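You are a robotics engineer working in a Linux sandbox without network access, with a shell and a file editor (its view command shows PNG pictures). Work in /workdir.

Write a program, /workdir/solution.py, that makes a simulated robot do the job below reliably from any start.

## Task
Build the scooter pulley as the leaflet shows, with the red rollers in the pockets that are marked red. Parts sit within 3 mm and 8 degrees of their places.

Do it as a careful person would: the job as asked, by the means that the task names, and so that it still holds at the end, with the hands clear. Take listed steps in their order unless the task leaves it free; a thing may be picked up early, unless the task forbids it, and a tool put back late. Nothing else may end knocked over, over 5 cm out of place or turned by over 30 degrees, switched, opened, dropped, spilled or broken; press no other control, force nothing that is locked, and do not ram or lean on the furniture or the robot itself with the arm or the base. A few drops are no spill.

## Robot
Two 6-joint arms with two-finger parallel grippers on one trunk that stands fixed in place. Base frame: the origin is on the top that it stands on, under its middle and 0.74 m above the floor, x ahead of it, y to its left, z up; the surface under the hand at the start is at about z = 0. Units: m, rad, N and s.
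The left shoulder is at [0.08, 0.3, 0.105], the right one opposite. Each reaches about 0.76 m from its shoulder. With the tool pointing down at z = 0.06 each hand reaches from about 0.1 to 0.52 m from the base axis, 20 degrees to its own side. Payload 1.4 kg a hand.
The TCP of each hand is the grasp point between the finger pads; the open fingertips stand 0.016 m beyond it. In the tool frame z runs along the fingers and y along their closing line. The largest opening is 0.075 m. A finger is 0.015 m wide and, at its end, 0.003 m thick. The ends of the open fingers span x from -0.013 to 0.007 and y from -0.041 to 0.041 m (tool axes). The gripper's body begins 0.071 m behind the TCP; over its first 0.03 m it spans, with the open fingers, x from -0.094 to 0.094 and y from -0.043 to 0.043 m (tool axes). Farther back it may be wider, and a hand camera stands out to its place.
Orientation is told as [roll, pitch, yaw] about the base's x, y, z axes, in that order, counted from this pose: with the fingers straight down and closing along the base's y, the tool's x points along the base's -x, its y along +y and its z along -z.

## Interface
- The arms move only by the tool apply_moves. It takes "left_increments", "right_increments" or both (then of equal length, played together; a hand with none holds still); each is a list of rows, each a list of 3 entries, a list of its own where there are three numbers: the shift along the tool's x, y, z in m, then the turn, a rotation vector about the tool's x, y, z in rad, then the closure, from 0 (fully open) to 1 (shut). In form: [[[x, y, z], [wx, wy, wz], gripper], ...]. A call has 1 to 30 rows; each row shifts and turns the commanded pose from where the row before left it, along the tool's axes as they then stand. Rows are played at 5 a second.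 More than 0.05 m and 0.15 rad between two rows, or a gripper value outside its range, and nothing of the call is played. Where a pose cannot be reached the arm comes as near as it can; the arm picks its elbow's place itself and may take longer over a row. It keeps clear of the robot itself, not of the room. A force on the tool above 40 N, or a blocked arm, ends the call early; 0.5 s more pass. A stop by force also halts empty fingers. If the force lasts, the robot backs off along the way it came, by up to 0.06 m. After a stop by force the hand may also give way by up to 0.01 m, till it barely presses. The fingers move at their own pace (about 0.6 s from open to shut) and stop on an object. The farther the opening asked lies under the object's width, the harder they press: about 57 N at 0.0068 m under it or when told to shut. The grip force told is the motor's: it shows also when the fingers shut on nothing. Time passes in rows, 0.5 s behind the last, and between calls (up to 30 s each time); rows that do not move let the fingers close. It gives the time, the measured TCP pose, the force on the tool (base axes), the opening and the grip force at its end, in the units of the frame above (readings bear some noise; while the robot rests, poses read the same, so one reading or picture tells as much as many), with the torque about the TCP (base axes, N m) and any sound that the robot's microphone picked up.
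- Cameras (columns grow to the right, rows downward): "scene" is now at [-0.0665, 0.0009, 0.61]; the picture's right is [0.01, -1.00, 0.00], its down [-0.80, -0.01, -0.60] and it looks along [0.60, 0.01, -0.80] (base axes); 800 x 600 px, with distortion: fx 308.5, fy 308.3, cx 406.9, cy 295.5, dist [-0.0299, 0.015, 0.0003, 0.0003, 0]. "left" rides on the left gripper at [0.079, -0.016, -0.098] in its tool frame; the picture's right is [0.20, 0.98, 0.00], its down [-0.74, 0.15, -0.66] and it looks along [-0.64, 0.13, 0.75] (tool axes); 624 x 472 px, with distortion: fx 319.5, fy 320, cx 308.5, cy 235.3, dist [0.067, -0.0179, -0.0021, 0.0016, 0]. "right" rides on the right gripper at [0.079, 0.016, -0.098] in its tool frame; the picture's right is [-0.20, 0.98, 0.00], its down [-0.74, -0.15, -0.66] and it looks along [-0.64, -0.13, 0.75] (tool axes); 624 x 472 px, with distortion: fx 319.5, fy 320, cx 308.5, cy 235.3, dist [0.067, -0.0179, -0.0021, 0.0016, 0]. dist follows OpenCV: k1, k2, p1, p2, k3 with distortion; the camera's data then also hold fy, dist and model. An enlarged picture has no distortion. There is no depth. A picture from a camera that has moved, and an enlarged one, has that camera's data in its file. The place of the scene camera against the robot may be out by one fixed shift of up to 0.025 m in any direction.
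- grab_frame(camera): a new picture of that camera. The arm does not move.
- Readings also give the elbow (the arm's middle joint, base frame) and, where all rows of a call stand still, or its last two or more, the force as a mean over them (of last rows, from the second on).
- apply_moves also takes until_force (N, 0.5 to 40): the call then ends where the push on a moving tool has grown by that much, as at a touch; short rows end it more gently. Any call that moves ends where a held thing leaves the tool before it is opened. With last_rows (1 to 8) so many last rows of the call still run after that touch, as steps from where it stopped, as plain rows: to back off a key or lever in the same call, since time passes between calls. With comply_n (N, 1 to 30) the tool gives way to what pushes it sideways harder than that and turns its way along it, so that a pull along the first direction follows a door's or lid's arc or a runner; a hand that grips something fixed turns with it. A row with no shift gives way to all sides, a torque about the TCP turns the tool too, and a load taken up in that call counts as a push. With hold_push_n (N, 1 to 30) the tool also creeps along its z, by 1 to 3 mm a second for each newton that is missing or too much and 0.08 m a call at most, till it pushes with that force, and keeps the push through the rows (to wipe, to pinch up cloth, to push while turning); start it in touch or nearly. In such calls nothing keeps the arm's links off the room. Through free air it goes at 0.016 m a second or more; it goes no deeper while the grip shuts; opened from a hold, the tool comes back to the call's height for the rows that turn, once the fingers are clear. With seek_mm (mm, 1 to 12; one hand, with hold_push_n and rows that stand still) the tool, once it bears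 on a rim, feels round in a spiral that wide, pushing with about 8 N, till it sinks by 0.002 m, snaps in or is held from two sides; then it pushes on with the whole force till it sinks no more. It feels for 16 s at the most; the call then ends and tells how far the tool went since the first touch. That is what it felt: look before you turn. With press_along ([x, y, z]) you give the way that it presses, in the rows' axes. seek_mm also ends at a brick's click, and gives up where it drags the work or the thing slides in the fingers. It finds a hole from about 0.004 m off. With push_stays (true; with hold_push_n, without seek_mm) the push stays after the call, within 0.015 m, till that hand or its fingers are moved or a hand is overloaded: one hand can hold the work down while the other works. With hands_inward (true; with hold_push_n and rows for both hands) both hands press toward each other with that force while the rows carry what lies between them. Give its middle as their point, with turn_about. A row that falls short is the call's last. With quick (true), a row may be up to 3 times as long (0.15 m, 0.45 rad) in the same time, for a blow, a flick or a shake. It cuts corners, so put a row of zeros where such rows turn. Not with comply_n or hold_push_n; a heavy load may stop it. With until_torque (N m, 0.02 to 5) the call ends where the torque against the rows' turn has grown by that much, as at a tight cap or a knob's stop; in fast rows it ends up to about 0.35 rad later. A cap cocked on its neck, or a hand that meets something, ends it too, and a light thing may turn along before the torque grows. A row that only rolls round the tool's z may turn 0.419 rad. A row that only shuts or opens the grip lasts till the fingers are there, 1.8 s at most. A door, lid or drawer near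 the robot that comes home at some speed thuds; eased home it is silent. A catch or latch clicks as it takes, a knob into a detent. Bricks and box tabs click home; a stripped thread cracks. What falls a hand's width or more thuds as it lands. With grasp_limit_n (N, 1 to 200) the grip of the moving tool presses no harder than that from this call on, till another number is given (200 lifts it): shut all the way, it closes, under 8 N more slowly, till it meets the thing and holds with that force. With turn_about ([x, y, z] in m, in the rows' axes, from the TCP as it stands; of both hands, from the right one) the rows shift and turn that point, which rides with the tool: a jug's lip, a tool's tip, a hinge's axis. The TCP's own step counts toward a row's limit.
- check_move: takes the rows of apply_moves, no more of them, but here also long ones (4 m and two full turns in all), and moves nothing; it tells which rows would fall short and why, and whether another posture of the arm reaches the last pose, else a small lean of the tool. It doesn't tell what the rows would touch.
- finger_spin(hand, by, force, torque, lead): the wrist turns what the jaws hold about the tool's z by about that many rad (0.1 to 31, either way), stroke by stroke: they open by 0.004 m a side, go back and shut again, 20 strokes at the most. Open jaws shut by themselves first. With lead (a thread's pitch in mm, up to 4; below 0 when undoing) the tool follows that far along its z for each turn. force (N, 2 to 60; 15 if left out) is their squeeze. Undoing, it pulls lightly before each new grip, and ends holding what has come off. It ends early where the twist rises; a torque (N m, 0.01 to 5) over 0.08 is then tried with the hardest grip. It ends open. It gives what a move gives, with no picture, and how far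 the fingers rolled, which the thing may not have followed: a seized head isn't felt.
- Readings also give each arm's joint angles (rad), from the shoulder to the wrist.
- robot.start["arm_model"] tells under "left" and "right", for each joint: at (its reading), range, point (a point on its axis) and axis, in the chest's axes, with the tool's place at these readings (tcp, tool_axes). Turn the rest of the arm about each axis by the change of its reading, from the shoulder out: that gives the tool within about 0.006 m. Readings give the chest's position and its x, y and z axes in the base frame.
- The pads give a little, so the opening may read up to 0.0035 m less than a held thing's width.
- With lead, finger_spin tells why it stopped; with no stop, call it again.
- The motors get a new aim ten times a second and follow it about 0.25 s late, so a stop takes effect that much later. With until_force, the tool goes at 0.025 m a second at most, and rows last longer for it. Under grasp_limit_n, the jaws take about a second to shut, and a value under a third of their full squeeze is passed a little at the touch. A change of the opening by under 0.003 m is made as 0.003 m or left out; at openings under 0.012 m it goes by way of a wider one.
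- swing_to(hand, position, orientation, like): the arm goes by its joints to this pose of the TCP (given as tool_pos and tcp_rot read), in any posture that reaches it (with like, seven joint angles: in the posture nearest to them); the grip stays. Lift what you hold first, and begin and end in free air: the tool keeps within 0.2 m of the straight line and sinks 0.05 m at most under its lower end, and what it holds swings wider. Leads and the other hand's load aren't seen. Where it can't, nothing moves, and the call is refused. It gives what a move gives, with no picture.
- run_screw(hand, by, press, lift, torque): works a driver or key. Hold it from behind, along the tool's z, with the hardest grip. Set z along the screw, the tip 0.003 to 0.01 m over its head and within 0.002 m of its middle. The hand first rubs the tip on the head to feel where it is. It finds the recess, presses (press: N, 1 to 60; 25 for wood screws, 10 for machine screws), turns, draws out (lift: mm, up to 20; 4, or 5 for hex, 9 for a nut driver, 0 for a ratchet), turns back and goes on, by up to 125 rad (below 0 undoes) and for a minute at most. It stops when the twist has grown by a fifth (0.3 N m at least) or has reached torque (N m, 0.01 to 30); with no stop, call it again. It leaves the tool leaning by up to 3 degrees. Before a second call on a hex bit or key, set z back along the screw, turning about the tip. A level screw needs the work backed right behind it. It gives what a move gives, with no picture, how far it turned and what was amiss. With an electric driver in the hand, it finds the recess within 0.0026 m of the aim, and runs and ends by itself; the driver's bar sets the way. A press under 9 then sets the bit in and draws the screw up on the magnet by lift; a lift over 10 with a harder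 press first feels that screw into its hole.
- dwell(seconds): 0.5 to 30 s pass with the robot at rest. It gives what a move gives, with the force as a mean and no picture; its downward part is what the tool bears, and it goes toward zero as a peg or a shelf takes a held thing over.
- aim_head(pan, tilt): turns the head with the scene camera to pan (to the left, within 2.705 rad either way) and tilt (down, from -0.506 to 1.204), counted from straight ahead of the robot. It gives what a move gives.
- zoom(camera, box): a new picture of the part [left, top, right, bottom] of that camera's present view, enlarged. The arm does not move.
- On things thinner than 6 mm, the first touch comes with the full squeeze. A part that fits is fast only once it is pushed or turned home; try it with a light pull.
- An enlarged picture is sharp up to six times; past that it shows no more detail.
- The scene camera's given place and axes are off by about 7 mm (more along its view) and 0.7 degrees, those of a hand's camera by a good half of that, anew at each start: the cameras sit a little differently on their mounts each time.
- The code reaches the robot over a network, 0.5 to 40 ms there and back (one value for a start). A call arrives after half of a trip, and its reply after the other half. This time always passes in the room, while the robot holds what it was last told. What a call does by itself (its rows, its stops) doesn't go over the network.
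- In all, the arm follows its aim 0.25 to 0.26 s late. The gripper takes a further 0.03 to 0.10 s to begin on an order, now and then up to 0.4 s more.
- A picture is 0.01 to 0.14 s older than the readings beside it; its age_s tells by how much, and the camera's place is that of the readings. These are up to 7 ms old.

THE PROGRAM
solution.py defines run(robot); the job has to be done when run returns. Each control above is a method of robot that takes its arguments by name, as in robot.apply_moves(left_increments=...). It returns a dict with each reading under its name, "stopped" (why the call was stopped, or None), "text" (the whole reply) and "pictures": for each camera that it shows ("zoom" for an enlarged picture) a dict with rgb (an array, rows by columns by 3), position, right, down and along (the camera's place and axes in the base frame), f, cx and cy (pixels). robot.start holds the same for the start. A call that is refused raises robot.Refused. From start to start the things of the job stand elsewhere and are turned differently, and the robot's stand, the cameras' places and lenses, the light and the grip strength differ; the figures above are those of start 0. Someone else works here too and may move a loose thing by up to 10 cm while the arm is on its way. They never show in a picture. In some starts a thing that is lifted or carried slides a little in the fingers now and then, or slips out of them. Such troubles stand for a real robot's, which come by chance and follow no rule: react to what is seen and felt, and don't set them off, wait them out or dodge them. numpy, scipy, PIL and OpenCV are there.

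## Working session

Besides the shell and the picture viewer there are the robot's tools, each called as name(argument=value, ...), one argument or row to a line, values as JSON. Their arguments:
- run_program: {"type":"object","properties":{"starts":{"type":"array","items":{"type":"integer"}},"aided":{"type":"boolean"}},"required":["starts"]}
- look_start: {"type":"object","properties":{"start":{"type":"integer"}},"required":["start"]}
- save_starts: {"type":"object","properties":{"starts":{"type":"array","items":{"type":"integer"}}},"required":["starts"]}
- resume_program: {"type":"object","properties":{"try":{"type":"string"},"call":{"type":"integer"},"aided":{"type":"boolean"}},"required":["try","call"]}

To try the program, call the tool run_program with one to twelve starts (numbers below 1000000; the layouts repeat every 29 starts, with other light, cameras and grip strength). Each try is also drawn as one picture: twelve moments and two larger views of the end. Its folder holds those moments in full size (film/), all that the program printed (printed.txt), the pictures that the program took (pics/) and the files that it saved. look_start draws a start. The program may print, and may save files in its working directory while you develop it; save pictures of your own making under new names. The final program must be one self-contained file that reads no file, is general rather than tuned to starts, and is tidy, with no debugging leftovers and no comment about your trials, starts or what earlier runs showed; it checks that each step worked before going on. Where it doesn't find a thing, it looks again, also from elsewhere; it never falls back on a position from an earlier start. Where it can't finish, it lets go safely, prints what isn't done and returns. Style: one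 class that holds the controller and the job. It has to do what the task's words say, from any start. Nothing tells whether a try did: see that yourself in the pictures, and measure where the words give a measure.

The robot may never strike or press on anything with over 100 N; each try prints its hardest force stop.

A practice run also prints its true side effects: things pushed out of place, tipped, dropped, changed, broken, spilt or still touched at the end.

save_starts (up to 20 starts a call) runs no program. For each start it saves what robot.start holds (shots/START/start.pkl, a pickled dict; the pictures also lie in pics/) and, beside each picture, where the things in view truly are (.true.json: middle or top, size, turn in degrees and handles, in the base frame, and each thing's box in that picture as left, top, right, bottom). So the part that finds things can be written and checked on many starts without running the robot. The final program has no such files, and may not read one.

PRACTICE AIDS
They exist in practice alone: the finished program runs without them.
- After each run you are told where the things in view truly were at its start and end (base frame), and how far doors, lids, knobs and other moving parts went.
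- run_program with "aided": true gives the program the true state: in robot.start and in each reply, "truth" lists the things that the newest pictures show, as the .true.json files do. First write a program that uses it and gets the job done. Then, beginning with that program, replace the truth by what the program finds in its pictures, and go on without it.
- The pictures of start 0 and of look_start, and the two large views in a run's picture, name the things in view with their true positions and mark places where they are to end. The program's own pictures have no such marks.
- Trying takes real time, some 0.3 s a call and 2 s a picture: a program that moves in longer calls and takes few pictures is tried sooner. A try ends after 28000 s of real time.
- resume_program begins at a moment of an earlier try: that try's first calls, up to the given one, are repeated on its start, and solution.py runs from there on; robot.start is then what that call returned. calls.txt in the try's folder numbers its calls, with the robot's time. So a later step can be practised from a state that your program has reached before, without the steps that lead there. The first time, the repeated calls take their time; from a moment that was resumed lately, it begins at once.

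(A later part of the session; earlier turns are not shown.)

```bash
cd /workdir && cat src/60_class.py
```

```text
# ---------------------------------------------------------------- the controller and the job

class PulleyBuilder:
    def __init__(self, robot):
        self.robot = robot
        self.setbacks = (RuntimeError, robot.Refused)
        self.state = robot.start
        self.scene = view_of(robot.start["pictures"]["scene"])
        self.arms = [self.new_arm(name) for name in SIDE]
        self.random = np.random.default_rng(0)
        self.sheave = self.board = self.leaflet = self.outset = self.working = self.lost_at = None
        self.sheave_shape = sheave_shape()
        self.open_seats = []
        self.built = []
        self.lying = []

    def new_arm(self, name):
        view, tool = view_of(self.state["pictures"][name]), told_pose(self.state, name)
        return Record(name=name, view=view, eye=inv(tool) @ view.told, command=tool, closure=0.0, held=None,
                      errors=np.zeros(len(ERROR_SPREADS)), calibrated=False, adrift=False,
                      bias=np.zeros(6), lag=np.array([0.0045, 0.013, 0.007, 0.0055, 0.007, 0.005]))

    # ------------------------------------------------------------ moving

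    def angles(self, arm):
        return told_angles(self.state, arm.name)

    def tool(self, arm):
        return tool_at(arm, self.angles(arm))

    def gap(self, arm):
        return self.state[arm.name + "_finger_gap"]

    def other(self, arm):
        return self.arms[arm is self.arms[0]]

    def play(self, arm, aims):
        """Commands rows of joint angles."""
        aims = np.clip(aims, LOWEST + 0.006, HIGHEST - 0.006)
        for first in range(0, len(aims), 30):
            rows = []
            for T in forward(arm.name, aims[first:first + 30]):
                step, arm.command = between(arm.command, T), T
                rows.append([step[:3].tolist(), step[3:].tolist(), arm.closure])
            self.state = self.robot.apply_moves(**{arm.name + "_increments": rows})
            if self.state["stopped"] or "out of reach" in self.state["text"]:
                arm.command, arm.bias, arm.adrift = forward(arm.name, self.angles(arm)), np.zeros(6), True
                raise RuntimeError(f"a move ended early: {self.state['stopped'] or 'out of reach'}")

    def settle(self, arm):
        """Rows add up small errors; a swing on the spot ties the robot's command to the one kept here."""
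        angles = np.clip(self.angles(arm), LOWEST + 0.01, HIGHEST - 0.01)
        T = forward(arm.name, angles)
        turn = Rotation.from_matrix(T[:3, :3] @ TOOL[:3, :3].T).as_euler("xyz")
        try:
            self.state = self.robot.swing_to(hand=arm.name, position=T[:3, 3].tolist(), orientation=turn.tolist(),
                                             like=as_told(angles, arm.name))
        except self.robot.Refused:
            if not arm.adrift:
                return
        arm.command, arm.bias, arm.adrift = T, np.zeros(6), False

    def aim(self, arm):
        return inverse(arm.name, arm.command)[0]

    def move(self, arm, legs, learn=0.0):
        """Moves through legs of (angles, stride, via). Each joint is aimed past its goal by what friction holds back.

        learn is the share of the miss at the end that is made up for in the moves to come.
        """
        at, aims = self.angles(arm), []
        for goal, stride, via in legs:
            way = goal - (at if via is None else curve(at, via, goal, np.array([[0.8]]))[0])
            heading = np.sign(way) * (np.abs(way) > arm.lag / 3)
            aims += aims[-1:]
            aims += list(paced(arm.name, aims[-1] if aims else self.aim(arm), goal + arm.bias + arm.lag * heading, stride, via))
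            at = goal
        self.play(arm, aims)
        arm.bias += learn * np.clip(at - self.angles(arm), -0.03, 0.03)

    def set_gap(self, arm, gap):
        arm.closure = float(np.clip(1 - gap / 0.075, 0, 1))

    def grip(self, arm, gap):
        self.set_gap(arm, gap)
        self.play(arm, [self.aim(arm)] * 2)

    def pillars(self, without):
        things = [part_pillars(part.kind, part.T) for part in self.lying if part is not without]
        things += [part_pillars(part.kind, self.sheave @ part.T) - [0, 0, 0, 0.005 * (part.kind.shape is RED.shape)]
                   for part in self.built]
        return np.concatenate(things + [carried(self.sheave, SHEAVE_PILLARS), carried(self.board, BOARD_PILLARS)])

    def bumps(self):
        return np.r_[self.pillars(None), carried(self.board, HOLDERS)]

    def clearance(self, arm, angles, gap, without=None, load=None):
        """How far the arm stays from everything but the part named; load: balls that the hand carries.

        The other arm doesn't count while it is the one at work: it is parked before this one moves.
        """
        links, hand = arm_balls(arm, angles, gap)
        if load is not None:
            hand = np.concatenate([hand, carried(tool_at(arm, angles), load)], -2)
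        whole, other = np.concatenate([links, hand], -2), self.other(arm)
        foot = pose(None, arm.errors[18:])
        stands = carried(foot, [[0, 0, 0.05, 0.055], [0.06, 0.3, 0.13, 0.055], [0.06, -0.3, 0.13, 0.055]])
        ground = BOARD_TOP * (self.board is None or on_board(self.board, hand[..., :3], hand[..., 3:] + 0.002))
        apart = [(hand[..., 2] - hand[..., 3] - ground).min(-1),
                 off_pillars(hand, stands),
                 off_pillars(whole, carried(foot, [[-0.01, 0, 0.7, 0.05]])),
                 off_balls(hand, links[..., :8, :])]
        if other is not self.working:
            apart += [off_balls(whole, np.concatenate(arm_balls(other, self.angles(other), self.gap(other)))) - 0.02]
        if self.leaflet is not None:
            apart += [off_pillars(hand, self.pillars(without)), off_leaflet(whole, self.leaflet)]
        return np.min(apart, 0)

    def at_cruise(self, arm, angles):
        """The angles as far up toward the cruising height as the arm goes freely."""
        climb = CRUISE - tool_at(arm, angles)[2, 3]
        options = np.array([lifted(arm.name, angles, share * max(climb, 0), tilt)
                            for share in (1, 0.6, 0.3, 0) for tilt in (2, 0, 4)])
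        free = np.minimum(self.clearance(arm, options, self.gap(arm)), 0.01)
        return options[np.argmax(free - (inverse(arm.name, forward(arm.name, options))[1] < 0.015))]

    def way_between(self, arm, start, end):
        """Angles to pass through, so that the arm keeps clear and the hand stays near the straight line."""
        gap = max(self.gap(arm), 0.075 * (1 - arm.closure))
        load = arm.held and load_balls(arm.held.kind, arm.held.T)
        shares = np.linspace(0, 1, 21)[:, None]
        ends = forward(arm.name, np.array([start, end]))[:, :3, 3]
        straight = ends[0] + shares * (ends[1] - ends[0])
        via, spread = (start + end) / 2, 0.05 + 0.2 * min(np.abs(end - start).max(), 1.5)
        for attempt in range(12):
            vias = via + spread * 0.8 ** attempt * np.r_[np.zeros((1, 6)), self.random.normal(size=(30, 6))]
            angles = curve(start, vias, end, shares)
            T = forward(arm.name, angles)
            free = self.clearance(arm, angles, gap, load=load)
            outside = np.maximum(LOWEST + 0.02 - angles, angles - HIGHEST + 0.02).max(-1)
            outside = np.maximum(outside, 0.02 - inverse(arm.name, T)[1]).clip(0)
            stray = np.linalg.norm(T[..., :3, 3] - straight, axis=-1).max(-1)
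            cost = (3000 * (0.025 - free).clip(0) ** 2 + 30 * outside).sum(-1) + 4 * stray
            cost += 0.3 * np.linalg.norm(vias - (start + end) / 2, axis=-1)
            best = np.argmin(cost)
            via = vias[best]
            clear = free[best].min() > min(0.012, free[best, [0, -1]].min() - 0.002) and not outside[best, 1:-1].any()
            if clear and (attempt > 2 or stray[best] < 0.02):
                return via
        if free[best].min() < min(0.002, free[best, 0] - 0.001):
            raise RuntimeError("there is no clear way for the arm")
        return via

    def rise(self, arm):
        self.move(arm, [(self.at_cruise(arm, self.angles(arm)), 0.02, None)])
        self.settle(arm)

    def travel(self, arm, goal):
        """Up, across and down to the goal's angles."""
        if arm.adrift:
            self.rise(arm)
        start, end = self.at_cruise(arm, self.angles(arm)), self.at_cruise(arm, goal)
        via = self.way_between(arm, start, end)
        self.move(arm, [(start, 0.02, None), (end, 0.03 if arm.held else 0.045, via)])
        self.settle(arm)
        if np.abs(goal - end).max() > 1e-4:
            self.move(arm, [(goal, 0.012, None)])

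    def skim(self, arm, route, goal):
        """Angles that take the held part along a route as low as the arm clears everything; None where it can't."""
        load, balls = arm.held.T[:3, 3], load_balls(arm.held.kind, arm.held.T)
        lengths = np.linalg.norm(np.diff(route, axis=0), axis=1)
        count = int(lengths.sum() / 0.008) + 10
        route, run = resampled(route, lengths, count), np.linspace(0, lengths.sum(), count)
        postures = self.angles(arm) + np.r_[[[0]], eased(count - 1)] * (goal - self.angles(arm))
        heights = np.arange(0.02, 0.15, 0.004)
        angles, room = bearing_load(arm, postures, load, np.stack([np.insert(route, 2, height, 1) for height in heights]))
        free = np.array([self.clearance(arm, level, self.gap(arm), load=balls) for level in angles]) > SKIM
        free &= off_pillars(carried(tool_at(arm, angles), balls), carried(self.board, HOLDERS)) > SKIM / 3
        lowest = heights[np.argmax(free, 0)]
        apart = (np.abs(run - run[:, None]) - 0.008).clip(0)
        angles, room = bearing_load(arm, postures, load, np.c_[route, (lowest - 1.5 * apart).max(1)])
        if room.min() > 0.005 and self.clearance(arm, angles, self.gap(arm), load=balls).min() > SKIM / 2:
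            return angles
        return None

    def carry(self, arm, goal):
        """Brings the held part to the goal's angles slowly and low, so that little happens if it slips out."""
        if arm.adrift:
            self.settle(arm)
        ends = np.array([(tool_at(arm, angles) @ arm.held.T)[:2, 3] for angles in (self.angles(arm), goal)])
        for route in open_route(self.board, self.bumps(), *ends, arm.held.kind.size), ends:
            way = self.skim(arm, route, goal)
            if way is not None:
                self.follow(arm, np.r_[[self.angles(arm)], way, [goal]])
                self.settle(arm)
                return
        self.travel(arm, goal)

    def follow(self, arm, way):
        """Moves along a line of angles at a slow and even pace."""
        T = forward(arm.name, way)
        rows = np.maximum(np.linalg.norm(np.diff(T[:, :3, 3], axis=0), axis=1) / 0.009, turn_between(T[1:], T[:-1]) / 0.09)
        way = resampled(way, rows, int(rows.sum()) + 3)
        self.play(arm, (way + arm.bias + arm.lag * np.tanh(np.gradient(way, axis=0) / 0.002))[1:])

    def land(self, arm, goal, near=0.0012, hop=0.013):
        """Comes down on the goal's angles from a little above, till the readings agree."""
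        for _ in range(4):
            self.move(arm, [(run_up(arm.name, goal, hop), 0.01, None), (goal, 0.006, None)], learn=0.4)
            miss = (self.tool(arm) - tool_at(arm, goal))[:3, 3]
            if np.linalg.norm(miss * [1, 1, 0.4]) < near:
                break

    def park(self, arm):
        """Folds the arm where it neither hides the board from the scene camera nor is near it."""
        now = self.angles(arm)
        options = np.array([[turn, shoulder, elbow, -shoulder - elbow - 0.35, 0, 0] for turn in np.arange(-2, 2.1, 0.2)
                            for shoulder, elbow in ((-0.6, 0.6), (-0.3, 0.5), (-0.05, 0.45))])
        cost = 0.02 * np.abs(options - now).sum(1) + 100 * (0.04 - self.clearance(arm, options, self.gap(arm))).clip(0)
        if self.board is not None:
            balls = np.concatenate(arm_balls(arm, options, self.gap(arm)), -2)
            spots = board_spots(self.board, 0.03)
            cost += 10 * in_shade(self.scene.camera[:3, 3], spots, balls).mean(1)
            cost -= 2 * np.linalg.norm(balls[..., None, :2] - spots[:, :2], axis=-1).min(-1).mean(-1) - options[:, 1]
        goal = options[np.argmin(cost)]
        if np.abs(goal - now).max() > 0.1:
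            self.travel(arm, goal)
        if arm is self.working:
            self.working = None

    def park_both(self):
        for arm in sorted(self.arms, key=lambda arm: arm is not self.working):
            self.park(arm)

    # ------------------------------------------------------------ looking

    def zoom(self, camera, wide, points):
        """An enlarged picture that holds the points (camera's axes)."""
        pixels = np.clip(project(wide, points), 0, wide.size)
        low, high = pixels.min(0), pixels.max(0)
        half = wide.size / 2 * np.clip(((high - low) / wide.size).max(), 1 / 6, 0.9)
        middle = np.clip((low + high) / 2, half, wide.size - half)
        box = [int(edge) for edge in np.r_[middle - half, middle + half]]
        return view_of(self.robot.zoom(camera=camera, box=box)["pictures"]["zoom"])

    def scene_look(self, points):
        view = self.zoom("scene", self.scene, apply(inv(self.scene.camera), points))
        view.camera = self.scene.camera
        return view

    def overview(self):
        """The scene camera's whole picture, with the balls of the arms that stand in it."""
        view = view_of(self.robot.grab_frame(camera="scene")["pictures"]["scene"])
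        view.camera, view.arms = self.scene.camera, self.both_arms()
        return view

    def both_arms(self):
        return np.concatenate([balls for arm in self.arms for balls in arm_balls(arm, self.angles(arm), self.gap(arm))])

    def hand_look(self, arm, points):
        camera = self.tool(arm) @ arm.eye
        view = self.zoom(arm.name, arm.view, apply(inv(camera), points))
        view.camera, view.screens = camera, apply(inv(arm.eye), fingers_shape(self.gap(arm)).faces)
        return view

    def find_sheave(self):
        """Finds the sheave, its marks, the board and the leaflet with the scene camera."""
        for place in grey_discs(self.scene, BOARD_TOP + 0.02, 5):
            view = self.scene_look(ball_round(place, 0.07))
            guesses = [pose(rz(yaw), place - 0.02 * UP) for yaw in np.radians(range(0, 120, 5))]
            fits = best_fit(view, self.sheave_shape, guesses, 0.02, keep=4, height=0.03, shift=0.03, tilt=0.02)
            fit = max(fits, key=lambda f: f.share)
            marked = marked_pockets(view, fit.seen)
            if fit.share < 0.45 or len(marked) != RED.count:
                continue
            drop = (BOARD_TOP - fit.T[2, 3]) * UP
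            self.scene.camera = shifted(self.scene.camera, drop)
            self.sheave = pose(rz(yaw_of(fit.T)), fit.T[:3, 3] + drop)
            self.sheave_shape, self.open_seats = sheave_shape(marked), seats_of(marked)
            self.board = levelled(find_board(self.scene, self.sheave).T, BOARD_TOP)
< truncated lines 282-313 >
... pixel: the pulley, the board or the table."""
        def place(level):
            return onto_level(view, view.camera, pixel, level + 0.008)[0]

        tops = [0.031] if self.plate() else [0.043, 0.028] if kind is PLATE else [0.0225, 0.017, 0.01]
        levels = [BOARD_TOP + top for top in tops if self.on_sheave(place(BOARD_TOP + top))]
        if not (levels and self.on_sheave(place(BOARD_TOP))):
            levels.insert(0, BOARD_TOP * on_board(self.board, place(BOARD_TOP)))
        return levels

    def identify(self, view, kind, pixel, askew=True):
        """The best fit of a part at this pixel, whatever bears it; lying any way, or else only as it should."""
        fits = []
        for level in self.levels_under(view, kind, pixel):
            fit = spot(view, kind, pixel, kind.rests if askew else kind.rests[:1], level)
            fits.append(tumbled(view, kind, fit, pixel, level) if askew else fit)
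            if self.on_sheave(fits[-1].T[:3, 3]) and not (kind.colour or view.changes):
                fits[-1].quality -= FLATTERY
        return favourite(fits, 1)

    def on_sheave(self, point):
        return np.linalg.norm(point[:2] - self.sheave[:2, 3]) < 0.05

    def plate(self):
        return next((part for part in self.built if part.kind is PLATE), None)

    def solids(self, parts):
        """The faces of parts, in the sheave's frame."""
        return [shape(apply(part.T, part.kind.shape.faces)) for part in parts]

    def screened(self, view):
        """The view, told of the pulley and of the leaflet that stand in its way."""
        faces = np.r_[apply(self.sheave, joined(self.sheave_shape, *self.solids(self.built)).faces),
                      apply(self.leaflet, fan(LEAFLET.lines[:, 0]).faces)]
        return Record(**{**vars(view), "screens": np.r_[view.screens, apply(inv(view.camera), faces)]})

    def gather(self, views, kind, margin=0.0):
        """Adds the parts of a kind that pictures show to the map; a boss only if it stands, as any block looks like one that lies."""
        found = []
        for view in map(self.screened, views if self.missing(kind) else []):
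            pixels = [pixel for pixel in candidates(view, kind, self.board, margin) if not self.known(view, kind, pixel)]
            found += [(self.identify(view, kind, pixel, kind is not BOSS), view) for pixel in pixels[:kind.count + 4]]
        for fit, view in sorted(found, key=lambda pair: -pair[0].quality):
            new = not self.known(view, kind, project(view, fit.seen[:3, 3]))
            if new and fit.quality > kind.enough and self.missing(kind) > 0:
                self.lying.append(Record(kind=kind, T=fit.T, quality=fit.quality))

    def survey(self):
        """Maps the parts on the board with the scene camera; those on the pulley or behind an arm stay on the map."""
        self.park_both()
        self.lying = [part for part in self.lying if self.on_sheave(part.T[:3, 3])
                      or in_shade(self.scene.camera[:3, 3], part.T[None, :3, 3], self.both_arms())[0]]
        views = [self.scene_look(apply(self.board, [[x + dx, y, 0.01] for dx in (-0.13, 0.13) for y in (-0.15, 0.15)]))
                 for x in (-0.24, 0, 0.24)]
        for kind in (PLATE, RED, YELLOW, SHOE, BOSS):
            self.gather(views, kind)

    def search(self, kind):
        """Looks for parts that aren't on the map: on the board and round it, then with the hands' cameras.

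        While one of the kind is at hand, the hands look only at the pulley, where a stray part would be in the way.
        """
        if self.working:
            self.survey()
        if self.missing(kind) and not kind.colour:
            self.trace(kind)
        for cell in board_spots(self.board, 0.3, ASTRAY) if kind.colour else []:
            if self.missing(kind) and inside(self.scene, project(self.scene, apply(inv(self.scene.camera), cell))):
                self.gather([self.scene_look(cell + arc(0.2, 0, count=8))], kind, ASTRAY)
        cells, arms = board_spots(self.board, 0.12, ASTRAY / 2), self.both_arms()
        unseen = np.mean([in_shade(self.scene.camera[:3, 3], cells + shift, arms) for shift in arc(0.05, 0, count=6)], 0)
        far = np.linalg.norm(cells - (self.sheave[:3, 3] if self.lost_at is None else self.lost_at), axis=1)
        for k, cell in enumerate([apply(self.sheave, 0.02 * UP), *cells[np.argsort(far - 0.3 * unseen)]]):
            if not self.missing(kind) or k and self.at_hand(kind):
                return
            arm = self.visit(cell)
            if arm:
                self.gather([self.hand_look(arm, cell + arc(0.13, 0, count=8))], kind, ASTRAY)
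        if not self.at_hand(kind):
            raise RuntimeError(f"no {kind.name} is to be seen")

    def trace(self, kind):
        """Looks for a grey part, which no colour gives away, wherever the scene has changed since the job began."""
        now, fits = self.overview(), []
        now.mask = changed_pixels(self.outset, now)
        places = patches(now, kind.size, 50)
        shaded = in_shade(now.camera[:3, 3], places, np.r_[now.arms, self.outset.arms])
        for place in places[on_board(self.board, places, ASTRAY) & ~shaded][:4]:
            view = self.screened(self.scene_look(ball_round(place, kind.size + 0.03)))
            view.changes = now
            fits.append(self.identify(view, kind, project(view, apply(inv(view.camera), place))))
        if fits and favourite(fits, 1).quality > 0.9 * kind.enough:
            self.lying.append(Record(kind=kind, T=favourite(fits, 1).T, quality=favourite(fits, 1).quality))

    def stations(self, arm, middle, roll, tilt=0.1, lean=0.0, back=0.2):
        """Angles, the least tilted first, from which the hand's camera sees a point and the arm keeps clear."""
        bearing = np.arctan2(middle[1] - LINKS[0, 1] * SIDE[arm.name], middle[0] - LINKS[0, 0])
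        options = []
        for more in np.arange(0, 0.8, 0.1):
            R = rz(bearing) @ ry(-tilt - more) @ rx(lean) @ upright(roll)
            T = pose(R, middle - R @ (arm.eye[:3, 3] + back * unit(np.array([-0.42, 0.1 * SIDE[arm.name], 0.9]))))
            options.append(shifted(T, max(0, back - 0.09 - T[2, 3]) * UP))
        angles, room = angles_for(arm, np.array(options))
        return angles[(room > 0.05) & (self.clearance(arm, angles, 0.075) > 0.015)]

    def visit(self, middle):
        """Brings a hand's camera to where it sees a point; gives the arm, if one gets there."""
        for arm in sorted(self.arms, key=lambda arm: (arm is not self.working, not arm.calibrated)):
            options = np.concatenate([self.stations(arm, middle, roll)[:1] for roll in np.arange(-1.5, 1.6, 0.5)])
            if len(options):
                self.engage(arm)
                self.set_gap(arm, 0.075)
                self.travel(arm, min(options, key=lambda angles: np.abs(angles - self.angles(arm)).sum()))
                return arm
        return None

    def calibrate(self, arm):
        """Learns where the camera sits by the fingers and how the joints are off, from sights of the sheave."""
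        self.set_gap(arm, 0.075)
        if self.other(arm).calibrated:
            arm.errors[18:] = self.other(arm).errors[18:]
        middle, sights = apply(self.sheave, 0.02 * UP), []
        whole = joined(self.sheave_shape, *self.solids(self.built))
        for stance in ((0, 0.1, 0, 0.215), (1.1, 0, 0.2, 0.19), (1.7, 0.35, -0.1, 0.19),
                       (-0.3, 0.4, 0, 0.19), (-1.1, 0, -0.2, 0.19), (-1.7, 0.35, 0.1, 0.19)):
            for angles in self.stations(arm, middle, *stance)[:1]:
                self.travel(arm, angles)
                view = self.hand_look(arm, np.r_[ball_round(middle, 0.065 if sights else 0.09), self.fingertips(arm)])
                if not sights:
                    self.find_fingers(arm, view)
                fit = best_slide(view, whole, self.sheave, 0.02 if sights else 0.06)
                if fit.share > 0.45:
                    sights.append((self.angles(arm), fit.seen))
                    arm.errors = calibrated(arm, sights, levelled(self.sheave, BOARD_TOP))
        if len(sights) < 3:
            raise RuntimeError("the hand's camera does not find the sheave")
        arm.calibrated = True

    def fingertips(self, arm):
        half = self.gap(arm) / 2 + 0.012
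        return apply(self.tool(arm), [[-0.01, y, z] for y in (-half, half) for z in (-0.015, 0.02)])

    def find_fingers(self, arm, view):
        fingers = fingers_shape(self.gap(arm))
        seen, _ = slide_search(view, fingers, inv(arm.eye), 0.012)
        fit = fit_pose(view, fingers, seen, loose(0.005, 0.005), spreads=(0.002, 0.0012, 0.0007, 0.0004, 0.00025))
        if fit.share > 0.4:
            arm.eye = inv(fit.T)
            view.camera, view.screens = self.tool(arm) @ arm.eye, apply(fit.T, fingers.faces)

    # ------------------------------------------------------------ planning

    def pose_costs(self, arm, T, gap, heights, without=None):
        """How awkward tool poses are, together with the way up from them; infinite where they can't be used."""
        flat = T.reshape(-1, 4, 4)
        cost = np.full(len(flat), np.inf)
        angles, room = angles_for(arm, flat)
        open_to = np.nonzero((room > 0.025) & (flat[:, 2, 2] < -0.33))[0]
        if len(open_to):
            above = np.array([lifted(arm.name, angles[open_to], height, tilt) for height, tilt in heights])
            room = np.minimum(room[open_to], inverse(arm.name, forward(arm.name, above))[1].min(0))
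            free = self.clearance(arm, above, gap, without).min(0)
            cost[open_to] = np.where((room > 0.025) & (free > -0.001), 1.5 * (slant(arm, flat[open_to]) - 0.45) ** 2
                                     + 2 * (1 - room / 0.12).clip(0) + 3 * (1 - free / 0.004).clip(0), np.inf)
        return cost.reshape(T.shape[:-2])

    def pick_costs(self, arm, part, T, gap):
        """How awkward it is to take a part at tool poses T; more so where something hides it from the camera."""
        eyes, middle = (T @ arm.eye)[..., None, :3, 3] + HOVER * UP, part.T[:3, 3]
        line = np.insert(middle + np.linspace(0.15, 0.9, 12)[:, None] * (eyes - middle), 3, 0, -1)
        blind = off_pillars(line, self.pillars(part)) < 0
        return self.pose_costs(arm, T, gap, ((0, 0), (0.012, 2), (HOVER, 2)), part) + self.detour(arm, T) + 10 * blind

    def place_poses(self, kind, seats, grasps, height):
        """Tool poses by grasp, seat and turn of the part."""
        targets = np.array([shifted(self.sheave @ s.T, height(s) * UP) for s in seats])
        return targets[:, None] @ kind.alike @ grasps[:, None, None]

    def place_costs(self, arm, kind, seats, grasps, width):
        T = self.place_poses(kind, seats, grasps, lambda s: s.release + 0.002)
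        rise = max(seats[0].entry - seats[0].release, 0.015 * (kind is PLATE))
        cost = self.pose_costs(arm, T, width + 0.005, ((0, 0), (rise + 0.004, 0), (rise + 0.02, 2)))
        return cost + (kind is SHOE) * 250 * (slant(arm, T) - 0.9).clip(0) ** 2

    def detour(self, arm, T):
        """A cost for how far tool poses are turned from the present one."""
        return turn_between(T, self.tool(arm)) * 0.1 + turn_between(T, self.tool(arm)).clip(0, 0.4)

    def direct_plans(self, arm, parts):
        """For each part, the least awkward way to take it straight to a seat."""
        kind = parts[0].kind
        grasps, width = grasps_of(kind)
        placing = self.place_costs(arm, kind, self.seats_for(kind), grasps, width).min((1, 2))
        for part in parts:
            T = part.T @ kind.alike @ grasps[:, None]
            cost = self.pick_costs(arm, part, T, width + SPARE_GAP["fit"]) + placing[:, None]
            yield cheapest(arm, part, T, cost, width, "fit")

    def relay_plans(self, arm, parts):
        """Ways to pick a part up, so as to set it down where and how it can be taken to a seat."""
        for part in parts:
            for T, width in carrying_grasps(part):
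                cost = self.pick_costs(arm, part, T, width + SPARE_GAP["relay"]) + righting_costs(part.kind, inv(part.T) @ T)
                yield cheapest(arm, part, T, cost + RELAY_COST, width, "relay")

    def freeing_plans(self, arm, parts):
        """Ways to get a small part out of a tight place: as deep, and across as narrow a side, as can be."""
        for part in parts:
            for T, width in pinching_grasps(part) if part.kind is not PLATE else []:
                above = T[:, 2] @ np.r_[FINGERTIP, 1] - part.T[2, 3]
                cost = self.pick_costs(arm, part, T, width + SPARE_GAP["free"]) + 1000 * above + 400 * width
                yield cheapest(arm, part, T, cost, width, "free")

    def plans(self, arms, parts):
        """Ways to pick up these parts; the clumsier ones are worked out only where the others won't do."""
        plans = []
        for ways, limit in ((self.direct_plans, RELAY_COST), (self.relay_plans, np.inf), (self.freeing_plans, np.inf)):
            plans += [plan for arm in arms for plan in ways(arm, parts)]
            if min(plan.cost for plan in plans) < limit:
                break
        return plans

    def plan(self, arms, parts):
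        """The best way to pick up one of these parts."""
        best = min(self.plans(arms, parts), key=lambda plan: plan.cost)
        if best.cost == np.inf:
            raise RuntimeError(f"the {parts[0].kind.name} is out of reach")
        return best

    def release_pose(self, arm):
        """Where and how to let the held part go on the board, so that it is best picked up again."""
        held, kind, count = arm.held, arm.held.kind, 4000
        spots = board_spots(self.board, 0.015)
        spots = spots[(beside_pillars(spots, self.bumps()) > kind.size + 0.02) & on_board(self.board, spots, -kind.size - 0.02)]
        yaws, pitches = self.random.uniform([0, -0.8], [2 * np.pi, 0.7], (count, 2)).T
        R = (axis_turns(2, yaws) @ TOOL @ axis_turns(1, pitches) @ held.T)[:, :3, :3]
        spots, (lies, cost) = self.random.choice(spots, count), settling(kind, R)
        poses = standing(kind, R, spots)
        cost += 3 * np.linalg.norm(spots - self.sheave[:3, 3], axis=1) + 2 * ~on_board(self.board, spots, -0.05)
        usable = np.argsort(cost + 100 * (angles_for(arm, poses @ inv(held.T))[1] < 0.05))[:400]
        cost = cost[usable] + self.pose_costs(arm, poses[usable] @ inv(held.T), held.width + 0.006, ((0.001, 0), (HOVER, 2)))
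        parts = [Record(kind=kind, T=standing(kind, lies[[k]], spots[[k]])[0], release=poses[k], cost=paid)
                 for paid, k in sorted(zip(cost, usable))[:30] if paid < np.inf]
        if not parts:
            return held.source
        return min(self.plans(self.arms, parts), key=lambda plan: min(plan.cost, 50) + 0.5 * plan.part.cost).part.release

    def seats_for(self, kind):
        return [place for place in self.open_seats if place.kind is kind]
```

```bash
cd /workdir && sed -n 280,316p src/60_class.py; cat src/70_job.py
```

```text
            self.sheave_shape, self.open_seats = sheave_shape(marked), seats_of(marked)
            self.board = levelled(find_board(self.scene, self.sheave).T, BOARD_TOP)
            self.leaflet = levelled(find_leaflet(self.scene, self.board).T, 0)
            return True
        return False

    def find_work(self):
        """Looks for the sheave as things stand, then with the arms folded, then with the head turned."""
        pan, tilt = self.state["head pan, tilt"]
        turns = [0, 0.4, -0.4]
        while not self.find_sheave():
            if not turns:
                raise RuntimeError("no sheave with three red marks is to be seen")
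            self.park_both()
            self.state = self.robot.aim_head(pan=pan + turns.pop(0), tilt=tilt)
            self.scene = view_of(self.robot.grab_frame(camera="scene")["pictures"]["scene"])

    def missing(self, kind):
        return sum(s.kind is kind for s in self.open_seats) - sum(part.kind is kind for part in self.lying)

    def known(self, view, kind, pixel):
        """Whether a line of sight leads to something that is on the map already."""
        things = [(self.sheave @ part.T, part.kind) for part in self.built if part.kind is kind]
        things += [(part.T, part.kind) for part in self.lying]
        balls = [np.r_[T[:3, 3], 0.7 * max(other.size, kind.size)] for T, other in things]
        if kind is RED:
            balls += [np.r_[mark, 0.006] for mark in apply(self.sheave, arc(0.05, 0.023, count=6))]
        if kind.colour is None:
            balls.append(np.r_[apply(self.sheave, 0.02 * UP), 0.052])
        balls = carried(inv(view.camera), np.reshape(balls, (-1, 4)))
        return (np.linalg.norm(np.cross(balls[:, :3], unit(rays(view, pixel))), axis=1) < balls[:, 3]).any()

    def levels_under(self, view, kind, pixel):
        """The heights of what may bear a part that is seen at this pixel: the pulley, the board or the table."""
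        def place(level):
            return onto_level(view, view.camera, pixel, level + 0.008)[0]

    # ------------------------------------------------------------ picking

    def sight(self, arm, part):
        """Looks at a lying part with the hand's camera and corrects its pose."""
        kind = part.kind
        view = self.screened(self.hand_look(arm, ball_round(part.T[:3, 3], kind.size + 0.016)))
        guesses = [pose(rz(yaw) @ part.T[:3, :3], part.T[:3, 3]) for yaw in (0, -0.15, 0.15)]
        fit = favourite([rate(view, kind, *best_fit(view, kind.shape, [T], 0.014, height=0.003)) for T in guesses], 1.03)
        fit = favourite([fit, self.identify(view, kind, project(view, fit.seen[:3, 3]))])
        if fit.quality < kind.enough:
            self.forget(part)
            raise RuntimeError(f"the {kind.name} is no longer where it was seen")
        part.T = fit.T

    def forget(self, part):
        self.lying = [other for other in self.lying if other is not part]
        self.lost_at = part.T[:3, 3]

    def pick(self, plan):
        arm, part, kind = plan.arm, plan.part, plan.part.kind
        for _ in range(4):
            self.set_gap(arm, plan.width + SPARE_GAP["fit"])
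            expected = part.T @ plan.grasp
            self.travel(arm, lifted(arm.name, angles_for(arm, expected)[0], HOVER))
            self.sight(arm, part)
            plan = self.plan([arm], [part])
            if (np.abs(between(expected, part.T @ plan.grasp)) < np.repeat([0.012, 0.3], 3)).all():
                break
        else:
            raise RuntimeError(f"the pose of the {kind.name} is unclear")
        goal, turn, narrowest = part.T @ plan.grasp, plan.grasp[:3, :3], plan.width
        self.set_gap(arm, plan.width + SPARE_GAP[plan.purpose])
        self.land(arm, angles_for(arm, goal)[0])
        if plan.purpose == "free":
            self.move(arm, [(angles_for(arm, shifted(goal, -0.002 * UP))[0], 0.004, None)])
            usual = grasps_of(kind)[0]
            turn, narrowest = usual[len(usual) // 2, :3, :3], min(width for _, width in kind.spans) / 1000
        self.grip(arm, 0)
        self.forget(part)
        if not narrowest - 0.004 < self.gap(arm) < plan.width + 0.002:
            self.let_go(arm)
            raise RuntimeError(f"the fingers did not get the {kind.name}")
        taken = pose(turn.T, (inv(self.tool(arm)) @ part.T)[:3, 3] * [1, 0, 1])
        arm.held = Record(kind=kind, T=taken, taken=taken, width=self.gap(arm) + 0.001, source=part.T,
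                          fits=plan.purpose == "fit")

    def holds(self, arm):
        return self.gap(arm) > 0.009

    def check_grip(self, arm):
        held = arm.held
        if not self.holds(arm):
            raise RuntimeError(f"the fingers have lost the {held.kind.name}")
        if held.fits and abs(self.gap(arm) - held.width) > 0.003:
            held.fits = False
            raise RuntimeError(f"the {held.kind.name} has turned in the fingers")

    def fetch(self, kind):
        """Picks up a part of this kind; gives the arm that holds it."""
        if self.missing(kind):
            self.search(kind)
        parts = self.at_hand(kind)
        try:
            arm = self.plan(self.arms, parts).arm
        except RuntimeError:
            arm = self.visit(parts[0].T[:3, 3])
            if arm:
                self.sight(arm, parts[0])
            arm = self.plan(self.arms, parts).arm
        self.engage(arm)
        self.pick(self.plan([arm], parts))
        return arm

    def at_hand(self, kind):
        """The parts of a kind to choose from; those that lie on the pulley have to go first."""
        parts = [part for part in self.lying if part.kind is kind]
        return [part for part in parts if self.on_sheave(part.T[:3, 3])] or parts

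    def engage(self, arm):
        if self.working is self.other(arm):
            self.park(self.working)
        self.working = arm
        if not arm.calibrated:
            self.calibrate(arm)

    # ------------------------------------------------------------ measuring at the sheave

    def see_load(self, arm, view):
        """Measures the held part, which may have slid or turned in the plane between the fingers.

        A shoe is a little nearer than it looks, as its edges are rounded.
        """
        held, flat = arm.held, pose(rx(np.pi / 2))
        view = Record(**{**vars(view), "camera": flat @ arm.eye})
        T, spreads = flat @ held.taken, dict(shift=0.0015, height=0.0004, tilt=0.012, yaw=0.04)
        guesses = [pose(rz(turn) @ T[:3, :3], T[:3, 3]) for turn in np.arange(-0.45, 0.46, 0.075)]
        fits = [fit_in_room(view, held.kind.shape, T, level_prior(T, **spreads))]
        fits += best_fit(view, held.kind.shape, [T] if held.kind.shape is RED.shape else guesses, 0.009, **spreads)
        kept, slid = fits[0], favourite([rate(view, held.kind, fit) for fit in fits])
        if slid is not kept and slid.quality > held.kind.enough:
            held.taken, kept = inv(flat) @ slid.T, slid
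        nearer = 0.0015 * (held.kind is SHOE) * unit(arm.eye[:3, 3] * [1, 0, 1])
        held.T = shifted(inv(flat) @ kept.T, nearer)
        return kept

    def see_sheave(self, view, covers=()):
        """Corrects the poses of the sheave and of the plate on it; the parts built in and the covers hide some of them."""
        whole = joined(self.sheave_shape, *self.solids([*self.built, *covers]))
        level = levelled(self.sheave, BOARD_TOP)
        fit, = best_fit(view, whole, [level], 0.007, tilt=0.01, yaw=0.05)
        if fit.share < 0.55:
            fit = max(fit, best_slide(view, whole, level, 0.02), key=lambda f: f.share)
        if fit.share < 0.4:
            raise RuntimeError("the sheave is no longer where it was seen")
        self.sheave, plate = fit.T, self.plate()
        others = [part for part in self.built if part is not plate]
        view.screens = np.r_[view.screens, apply(fit.seen, joined(self.sheave_shape, *self.solids(others)).faces)]
        if plate:
            covered = joined(PLATE.shape, *[moved(inv(plate.T), solid) for solid in self.solids(covers)])
            guesses = [self.sheave @ levelled(plate.T, PLATE_HEIGHT) @ pose(rz(yaw)) for yaw in (0, -0.035, 0.035)]
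            fits = [fit_in_room(view, covered, T, level_prior(T, 0.002, 0.0003, 0.01, 0.03), 0.0008) for T in guesses]
            best = favourite([rate(view, PLATE, fit) for fit in fits], 1.02)
            plate.T = inv(self.sheave) @ best.T
            view.screens = np.r_[view.screens, apply(best.seen, PLATE.shape.faces)]
        return fit

    def look_in_hand(self, arm):
        """Measures the held part and the sheave in one picture."""
        self.check_grip(arm)
        held = arm.held
        load = ball_round(apply(self.tool(arm), held.T[:3, 3]), held.kind.size + 0.005)
        view = self.hand_look(arm, np.r_[apply(self.sheave, arc(0.054, 0.024, count=12)), load])
        seen = self.see_load(arm, self.screened(view)).seen
        view.screens = np.r_[view.screens, apply(seen, held.kind.shape.faces)]
        self.see_sheave(view)

    def inspect(self, arm, place, lost=False):
        """The pose, in the sheave's frame, of the part that was let go or lost at this seat."""
        kind = place.kind
        view = self.hand_look(arm, apply(self.sheave, np.r_[arc(0.056, 0.02, count=12), arc(0.053, 0.048, count=12)]))
        self.see_sheave(view, [Record(kind=kind, T=place.home)])
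        home = self.sheave @ place.home
        spreads = dict(shift=place.play[0], height=place.play[1], tilt=0.003 if kind is BOSS else 0.03, yaw=0.05)
        guesses = [shifted(home, height * UP) for height in np.arange(0, place.entry - place.home[2, 3] + 0.002, 0.002)]
        fits = [fit_in_room(view, kind.shape, home, level_prior(home, **spreads))]
        fit = favourite([rate(view, kind, fit) for fit in fits + best_fit(view, kind.shape, guesses, 0.005, **spreads)])
        if fit.quality - FLATTERY * (lost and not kind.colour) < 0.9 * kind.enough:
            raise RuntimeError(f"the {kind.name} is not at its seat")
        return inv(self.sheave) @ fit.T

    # ------------------------------------------------------------ placing

    def choose_seat(self, arm):
        """The seat for the held part, and the part's pose over it in the sheave's frame."""
        kind = arm.held.kind
        seats = self.seats_for(kind)
        cost = self.place_costs(arm, kind, seats, inv(arm.held.T)[None], arm.held.width)[0]
        cost += self.detour(arm, self.place_poses(kind, seats, inv(arm.held.T)[None], lambda s: s.entry))[0] * (100 if self.on_posts(arm) else 0.3)
        j, k = np.unravel_index(np.argmin(cost), cost.shape)
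        return (seats[j], seats[j].T @ kind.alike[k]) if arm.held.fits and cost[j, k] < np.inf else (None, None)

    def on_posts(self, arm):
        """Whether the hand holds the plate down between the posts."""
        x, y, z = self.carried_pose(arm)[:3, 3]
        return arm.held.kind is PLATE and np.hypot(x, y) < 0.008 and z < 0.04

    def over(self, arm, place, target, at):
        """The angles that hold the part at a point given in the seat's axes."""
        T = self.sheave @ shifted(target, place.axes[:3, :3] @ at)
        angles, room = angles_for(arm, T @ inv(arm.held.T))
        if room < 0:
            raise RuntimeError(f"the {arm.held.kind.name} can't be brought to its seat as it is held")
        return angles

    def carried_pose(self, arm):
        """The held part's pose in the sheave's frame."""
        return inv(self.sheave) @ self.tool(arm) @ arm.held.T

    def lower(self, arm, place, target):
        """Sinks the part into its seat, with a few newtons at most; whether it went in."""
        if place.kind is SHOE:
            return self.slide_down(arm, place, target)
        for beyond in (0, 0.003, 0.006):
            self.move(arm, [(self.over(arm, place, target, (place.release - beyond) * UP), 0.005, None)])
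            self.look_in_hand(arm)
            if self.carried_pose(arm)[2, 3] < place.caught:
                return True
        return False

    def slide_down(self, arm, place, target):
        """Sinks a shoe with its back leaning on the post.

        It also leans toward the plate's notch, more so each time that its foot comes to bear on the plate:
        that turns the post to the notch. A plate that lies too far out is drawn back with the foot.
        """
        def go(*points):
            self.move(arm, [(self.over(arm, place, target, at), 0.004, None) for at in points])

        go(0.0465 * UP)
        notch = notch_offset(self.plate().T, place)[1]
        side = notch + np.clip(0.8 * notch, -0.001, 0.001)
        for attempt in range(6):
            lean = 0.006 + 0.0004 * attempt
            go([lean, side, 0.0435])
            for beyond in (0.001, 0.004, 0.007):
                go([lean, side, place.release - beyond])
                self.look_in_hand(arm)
                _, aside, height = off_seat(place, target, self.carried_pose(arm))[:3]
                outward, notch, risen = notch_offset(self.plate().T, place)
                caught = height - min(risen, 0) < place.caught
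                if caught or height > 0.047:
                    return caught
                if self.plate().T[:3, 2] @ place.axes[:3, 0] > 0.018:
                    break
            back = [0.0005 if outward > 0.0005 else lean, side]
            side += (1 + attempt / 4) * np.clip(1.2 * (notch - aside), -0.0009, 0.0009)
            go([*back, 0.037 - beyond], [*back, 0.0435], [0.002, side, 0.0435])
        return False

    def insert(self, arm, place, target):
        """Lines the held part up just over its seat till the picture agrees, and sinks it in; whether that worked."""
        plate, entry, pushes = place.kind is PLATE, place.entry * UP, 0
        if not self.on_posts(arm):
            self.carry(arm, raised(arm.name, self.over(arm, place, target, entry), 0.027 if plate else 0.014))
        self.look_in_hand(arm)
        if plate and not self.on_posts(arm):
            self.land(arm, raised(arm.name, self.over(arm, place, target, entry), 0.019), hop=0.008)
        for attempt in range(14):
            self.land(arm, self.over(arm, place, target, entry), 0.0004 + 0.7 * place.slack[1], 0.007 if plate else 0.013)
            self.look_in_hand(arm)
            miss = off_seat(place, target, shifted(self.carried_pose(arm), -entry))
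            if (np.abs(miss) < place.slack * (1 + attempt / 10)).all():
                if plate or self.lower(arm, place, target):
                    return True
                pushes += 1
            if pushes == (2 if place.kind is SHOE else 5):
                break
        return self.on_posts(arm)

    def let_go(self, arm):
        """Takes the strain off the arm, so that the hand stays put, opens a little and draws back."""
        self.move(arm, [(self.angles(arm), 0.01, None)])
        self.grip(arm, self.gap(arm) + 0.006)
        arm.held = None
        self.move(arm, [(raised(arm.name, self.angles(arm), HOVER), 0.012, None)])

    def confirm(self, arm, place, lost=False):
        """Counts the part as built in where it sits in its seat; else it is to be picked up again."""
        self.grip(arm, 0.07)
        part = Record(kind=place.kind, T=self.inspect(arm, place, lost), seat=place)
        self.open_seats = [s for s in self.open_seats if s is not place]
        self.built.append(part)
        if not seated(place, part.T):
            self.reopen(part)
        plate = self.plate()
        if part is plate and not all(notch_fits(plate.T, s) for s in self.seats_for(SHOE)):
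            self.reopen(plate)

    def reopen(self, part):
        self.built = [other for other in self.built if other is not part]
        self.open_seats.append(part.seat)
        self.lying.append(Record(kind=part.kind, T=self.sheave @ part.T))

    def set_down(self, arm):
        """Puts the held part on the board."""
        held, T = arm.held, self.release_pose(arm)
        self.carry(arm, raised(arm.name, angles_for(arm, T @ inv(held.T))[0], 0.012))
        self.check_grip(arm)
        goal = T @ inv(held.T)
        self.see_load(arm, self.hand_look(arm, ball_round(apply(self.tool(arm), held.T[:3, 3]), held.kind.size + 0.015)))
        goal = shifted(goal, (T - goal @ held.T)[:3, 3] - 0.001 * UP)
        self.move(arm, [(angles_for(arm, goal)[0], 0.006, None)])
        middle = np.r_[apply(self.tool(arm), held.T[:3, 3])[:2], T[2, 3]]
        self.lying.append(Record(kind=held.kind, T=pose(settling(held.kind, T[None, :3, :3])[0][0], middle)))
        self.let_go(arm)

    # ------------------------------------------------------------ the job

    def advance(self):
        """Fits the next part. One that doesn't go in is set down; if it is a shoe, the plate is lined up anew."""
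        kind = next(kind for kind in KINDS if self.seats_for(kind))
        arm = next((arm for arm in self.arms if arm.held), None) or self.fetch(kind)
        place, target = self.choose_seat(arm)
        if place is None:
            self.set_down(arm)
        elif self.insert(arm, place, target):
            self.let_go(arm)
            self.confirm(arm, place)
        else:
            print(f"Setback: the {place.kind.name} does not go into its seat")
            self.set_down(arm)
            if place.kind is SHOE:
                self.reopen(self.plate())

    def review(self):
        """Looks the finished pulley over; a shoe that has ridden up is to be fitted again."""
        arm = self.visit(apply(self.sheave, 0.02 * UP))
        if not arm:
            raise RuntimeError("no hand's camera gets to see the pulley")
        for part in [part for part in self.built if part.kind is SHOE]:
            part.T = self.inspect(arm, part.seat)
            if not seated(part.seat, part.T):
                self.reopen(part)

    def recover(self):
        """Takes stock after a setback. A part that was lost over a seat may have fallen into it."""
        for arm in self.arms:
            if arm.held and not self.holds(arm):
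                seats, at = self.seats_for(arm.held.kind), self.carried_pose(arm)[:3, 3]
                self.lost_at = apply(self.sheave, np.minimum(at, [1, 1, 0.036]))
                self.let_go(arm)
                for place in seats:
                    if np.linalg.norm(at[:2] - place.T[:2, 3]) < 0.01:
                        self.confirm(arm, place, lost=True)
        if not any(arm.held for arm in self.arms):
            self.survey()

    def assemble(self):
        """Fits part after part; gives up after some tries in a row that bring no headway."""
        trouble, most, tries = None, 0, 0
        while self.open_seats or trouble:
            if tries == 7:
                raise RuntimeError(trouble or "a part does not stay in its seat")
            try:
                if trouble:
                    self.recover()
                trouble = None
                if self.open_seats:
                    self.advance()
                if not self.open_seats:
                    self.review()
            except self.setbacks as setback:
                trouble = setback
                print("Setback:", setback)
            most, tries = (len(self.built), 0) if len(self.built) > most else (most, tries + 1)

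    def withdraw(self):
        """Sets down what is still held, and folds the arms."""
        for _ in range(3):
            try:
                for arm in self.arms:
                    if arm.held and self.holds(arm):
                        self.set_down(arm)
                self.park_both()
                return
            except self.setbacks as setback:
                print("Setback:", setback)

    def build(self):
        try:
            self.find_work()
            self.survey()
            self.outset = self.overview()
            self.assemble()
            print("The pulley is built.")
        except self.setbacks as trouble:
            print("Stopped:", trouble)
            left = [place.kind for place in self.open_seats] if self.built else KINDS
            print("Not done:", ", ".join(kind.name for kind in left) or "the last check")
        self.withdraw()


def run(robot):
    PulleyBuilder(robot).build()
```

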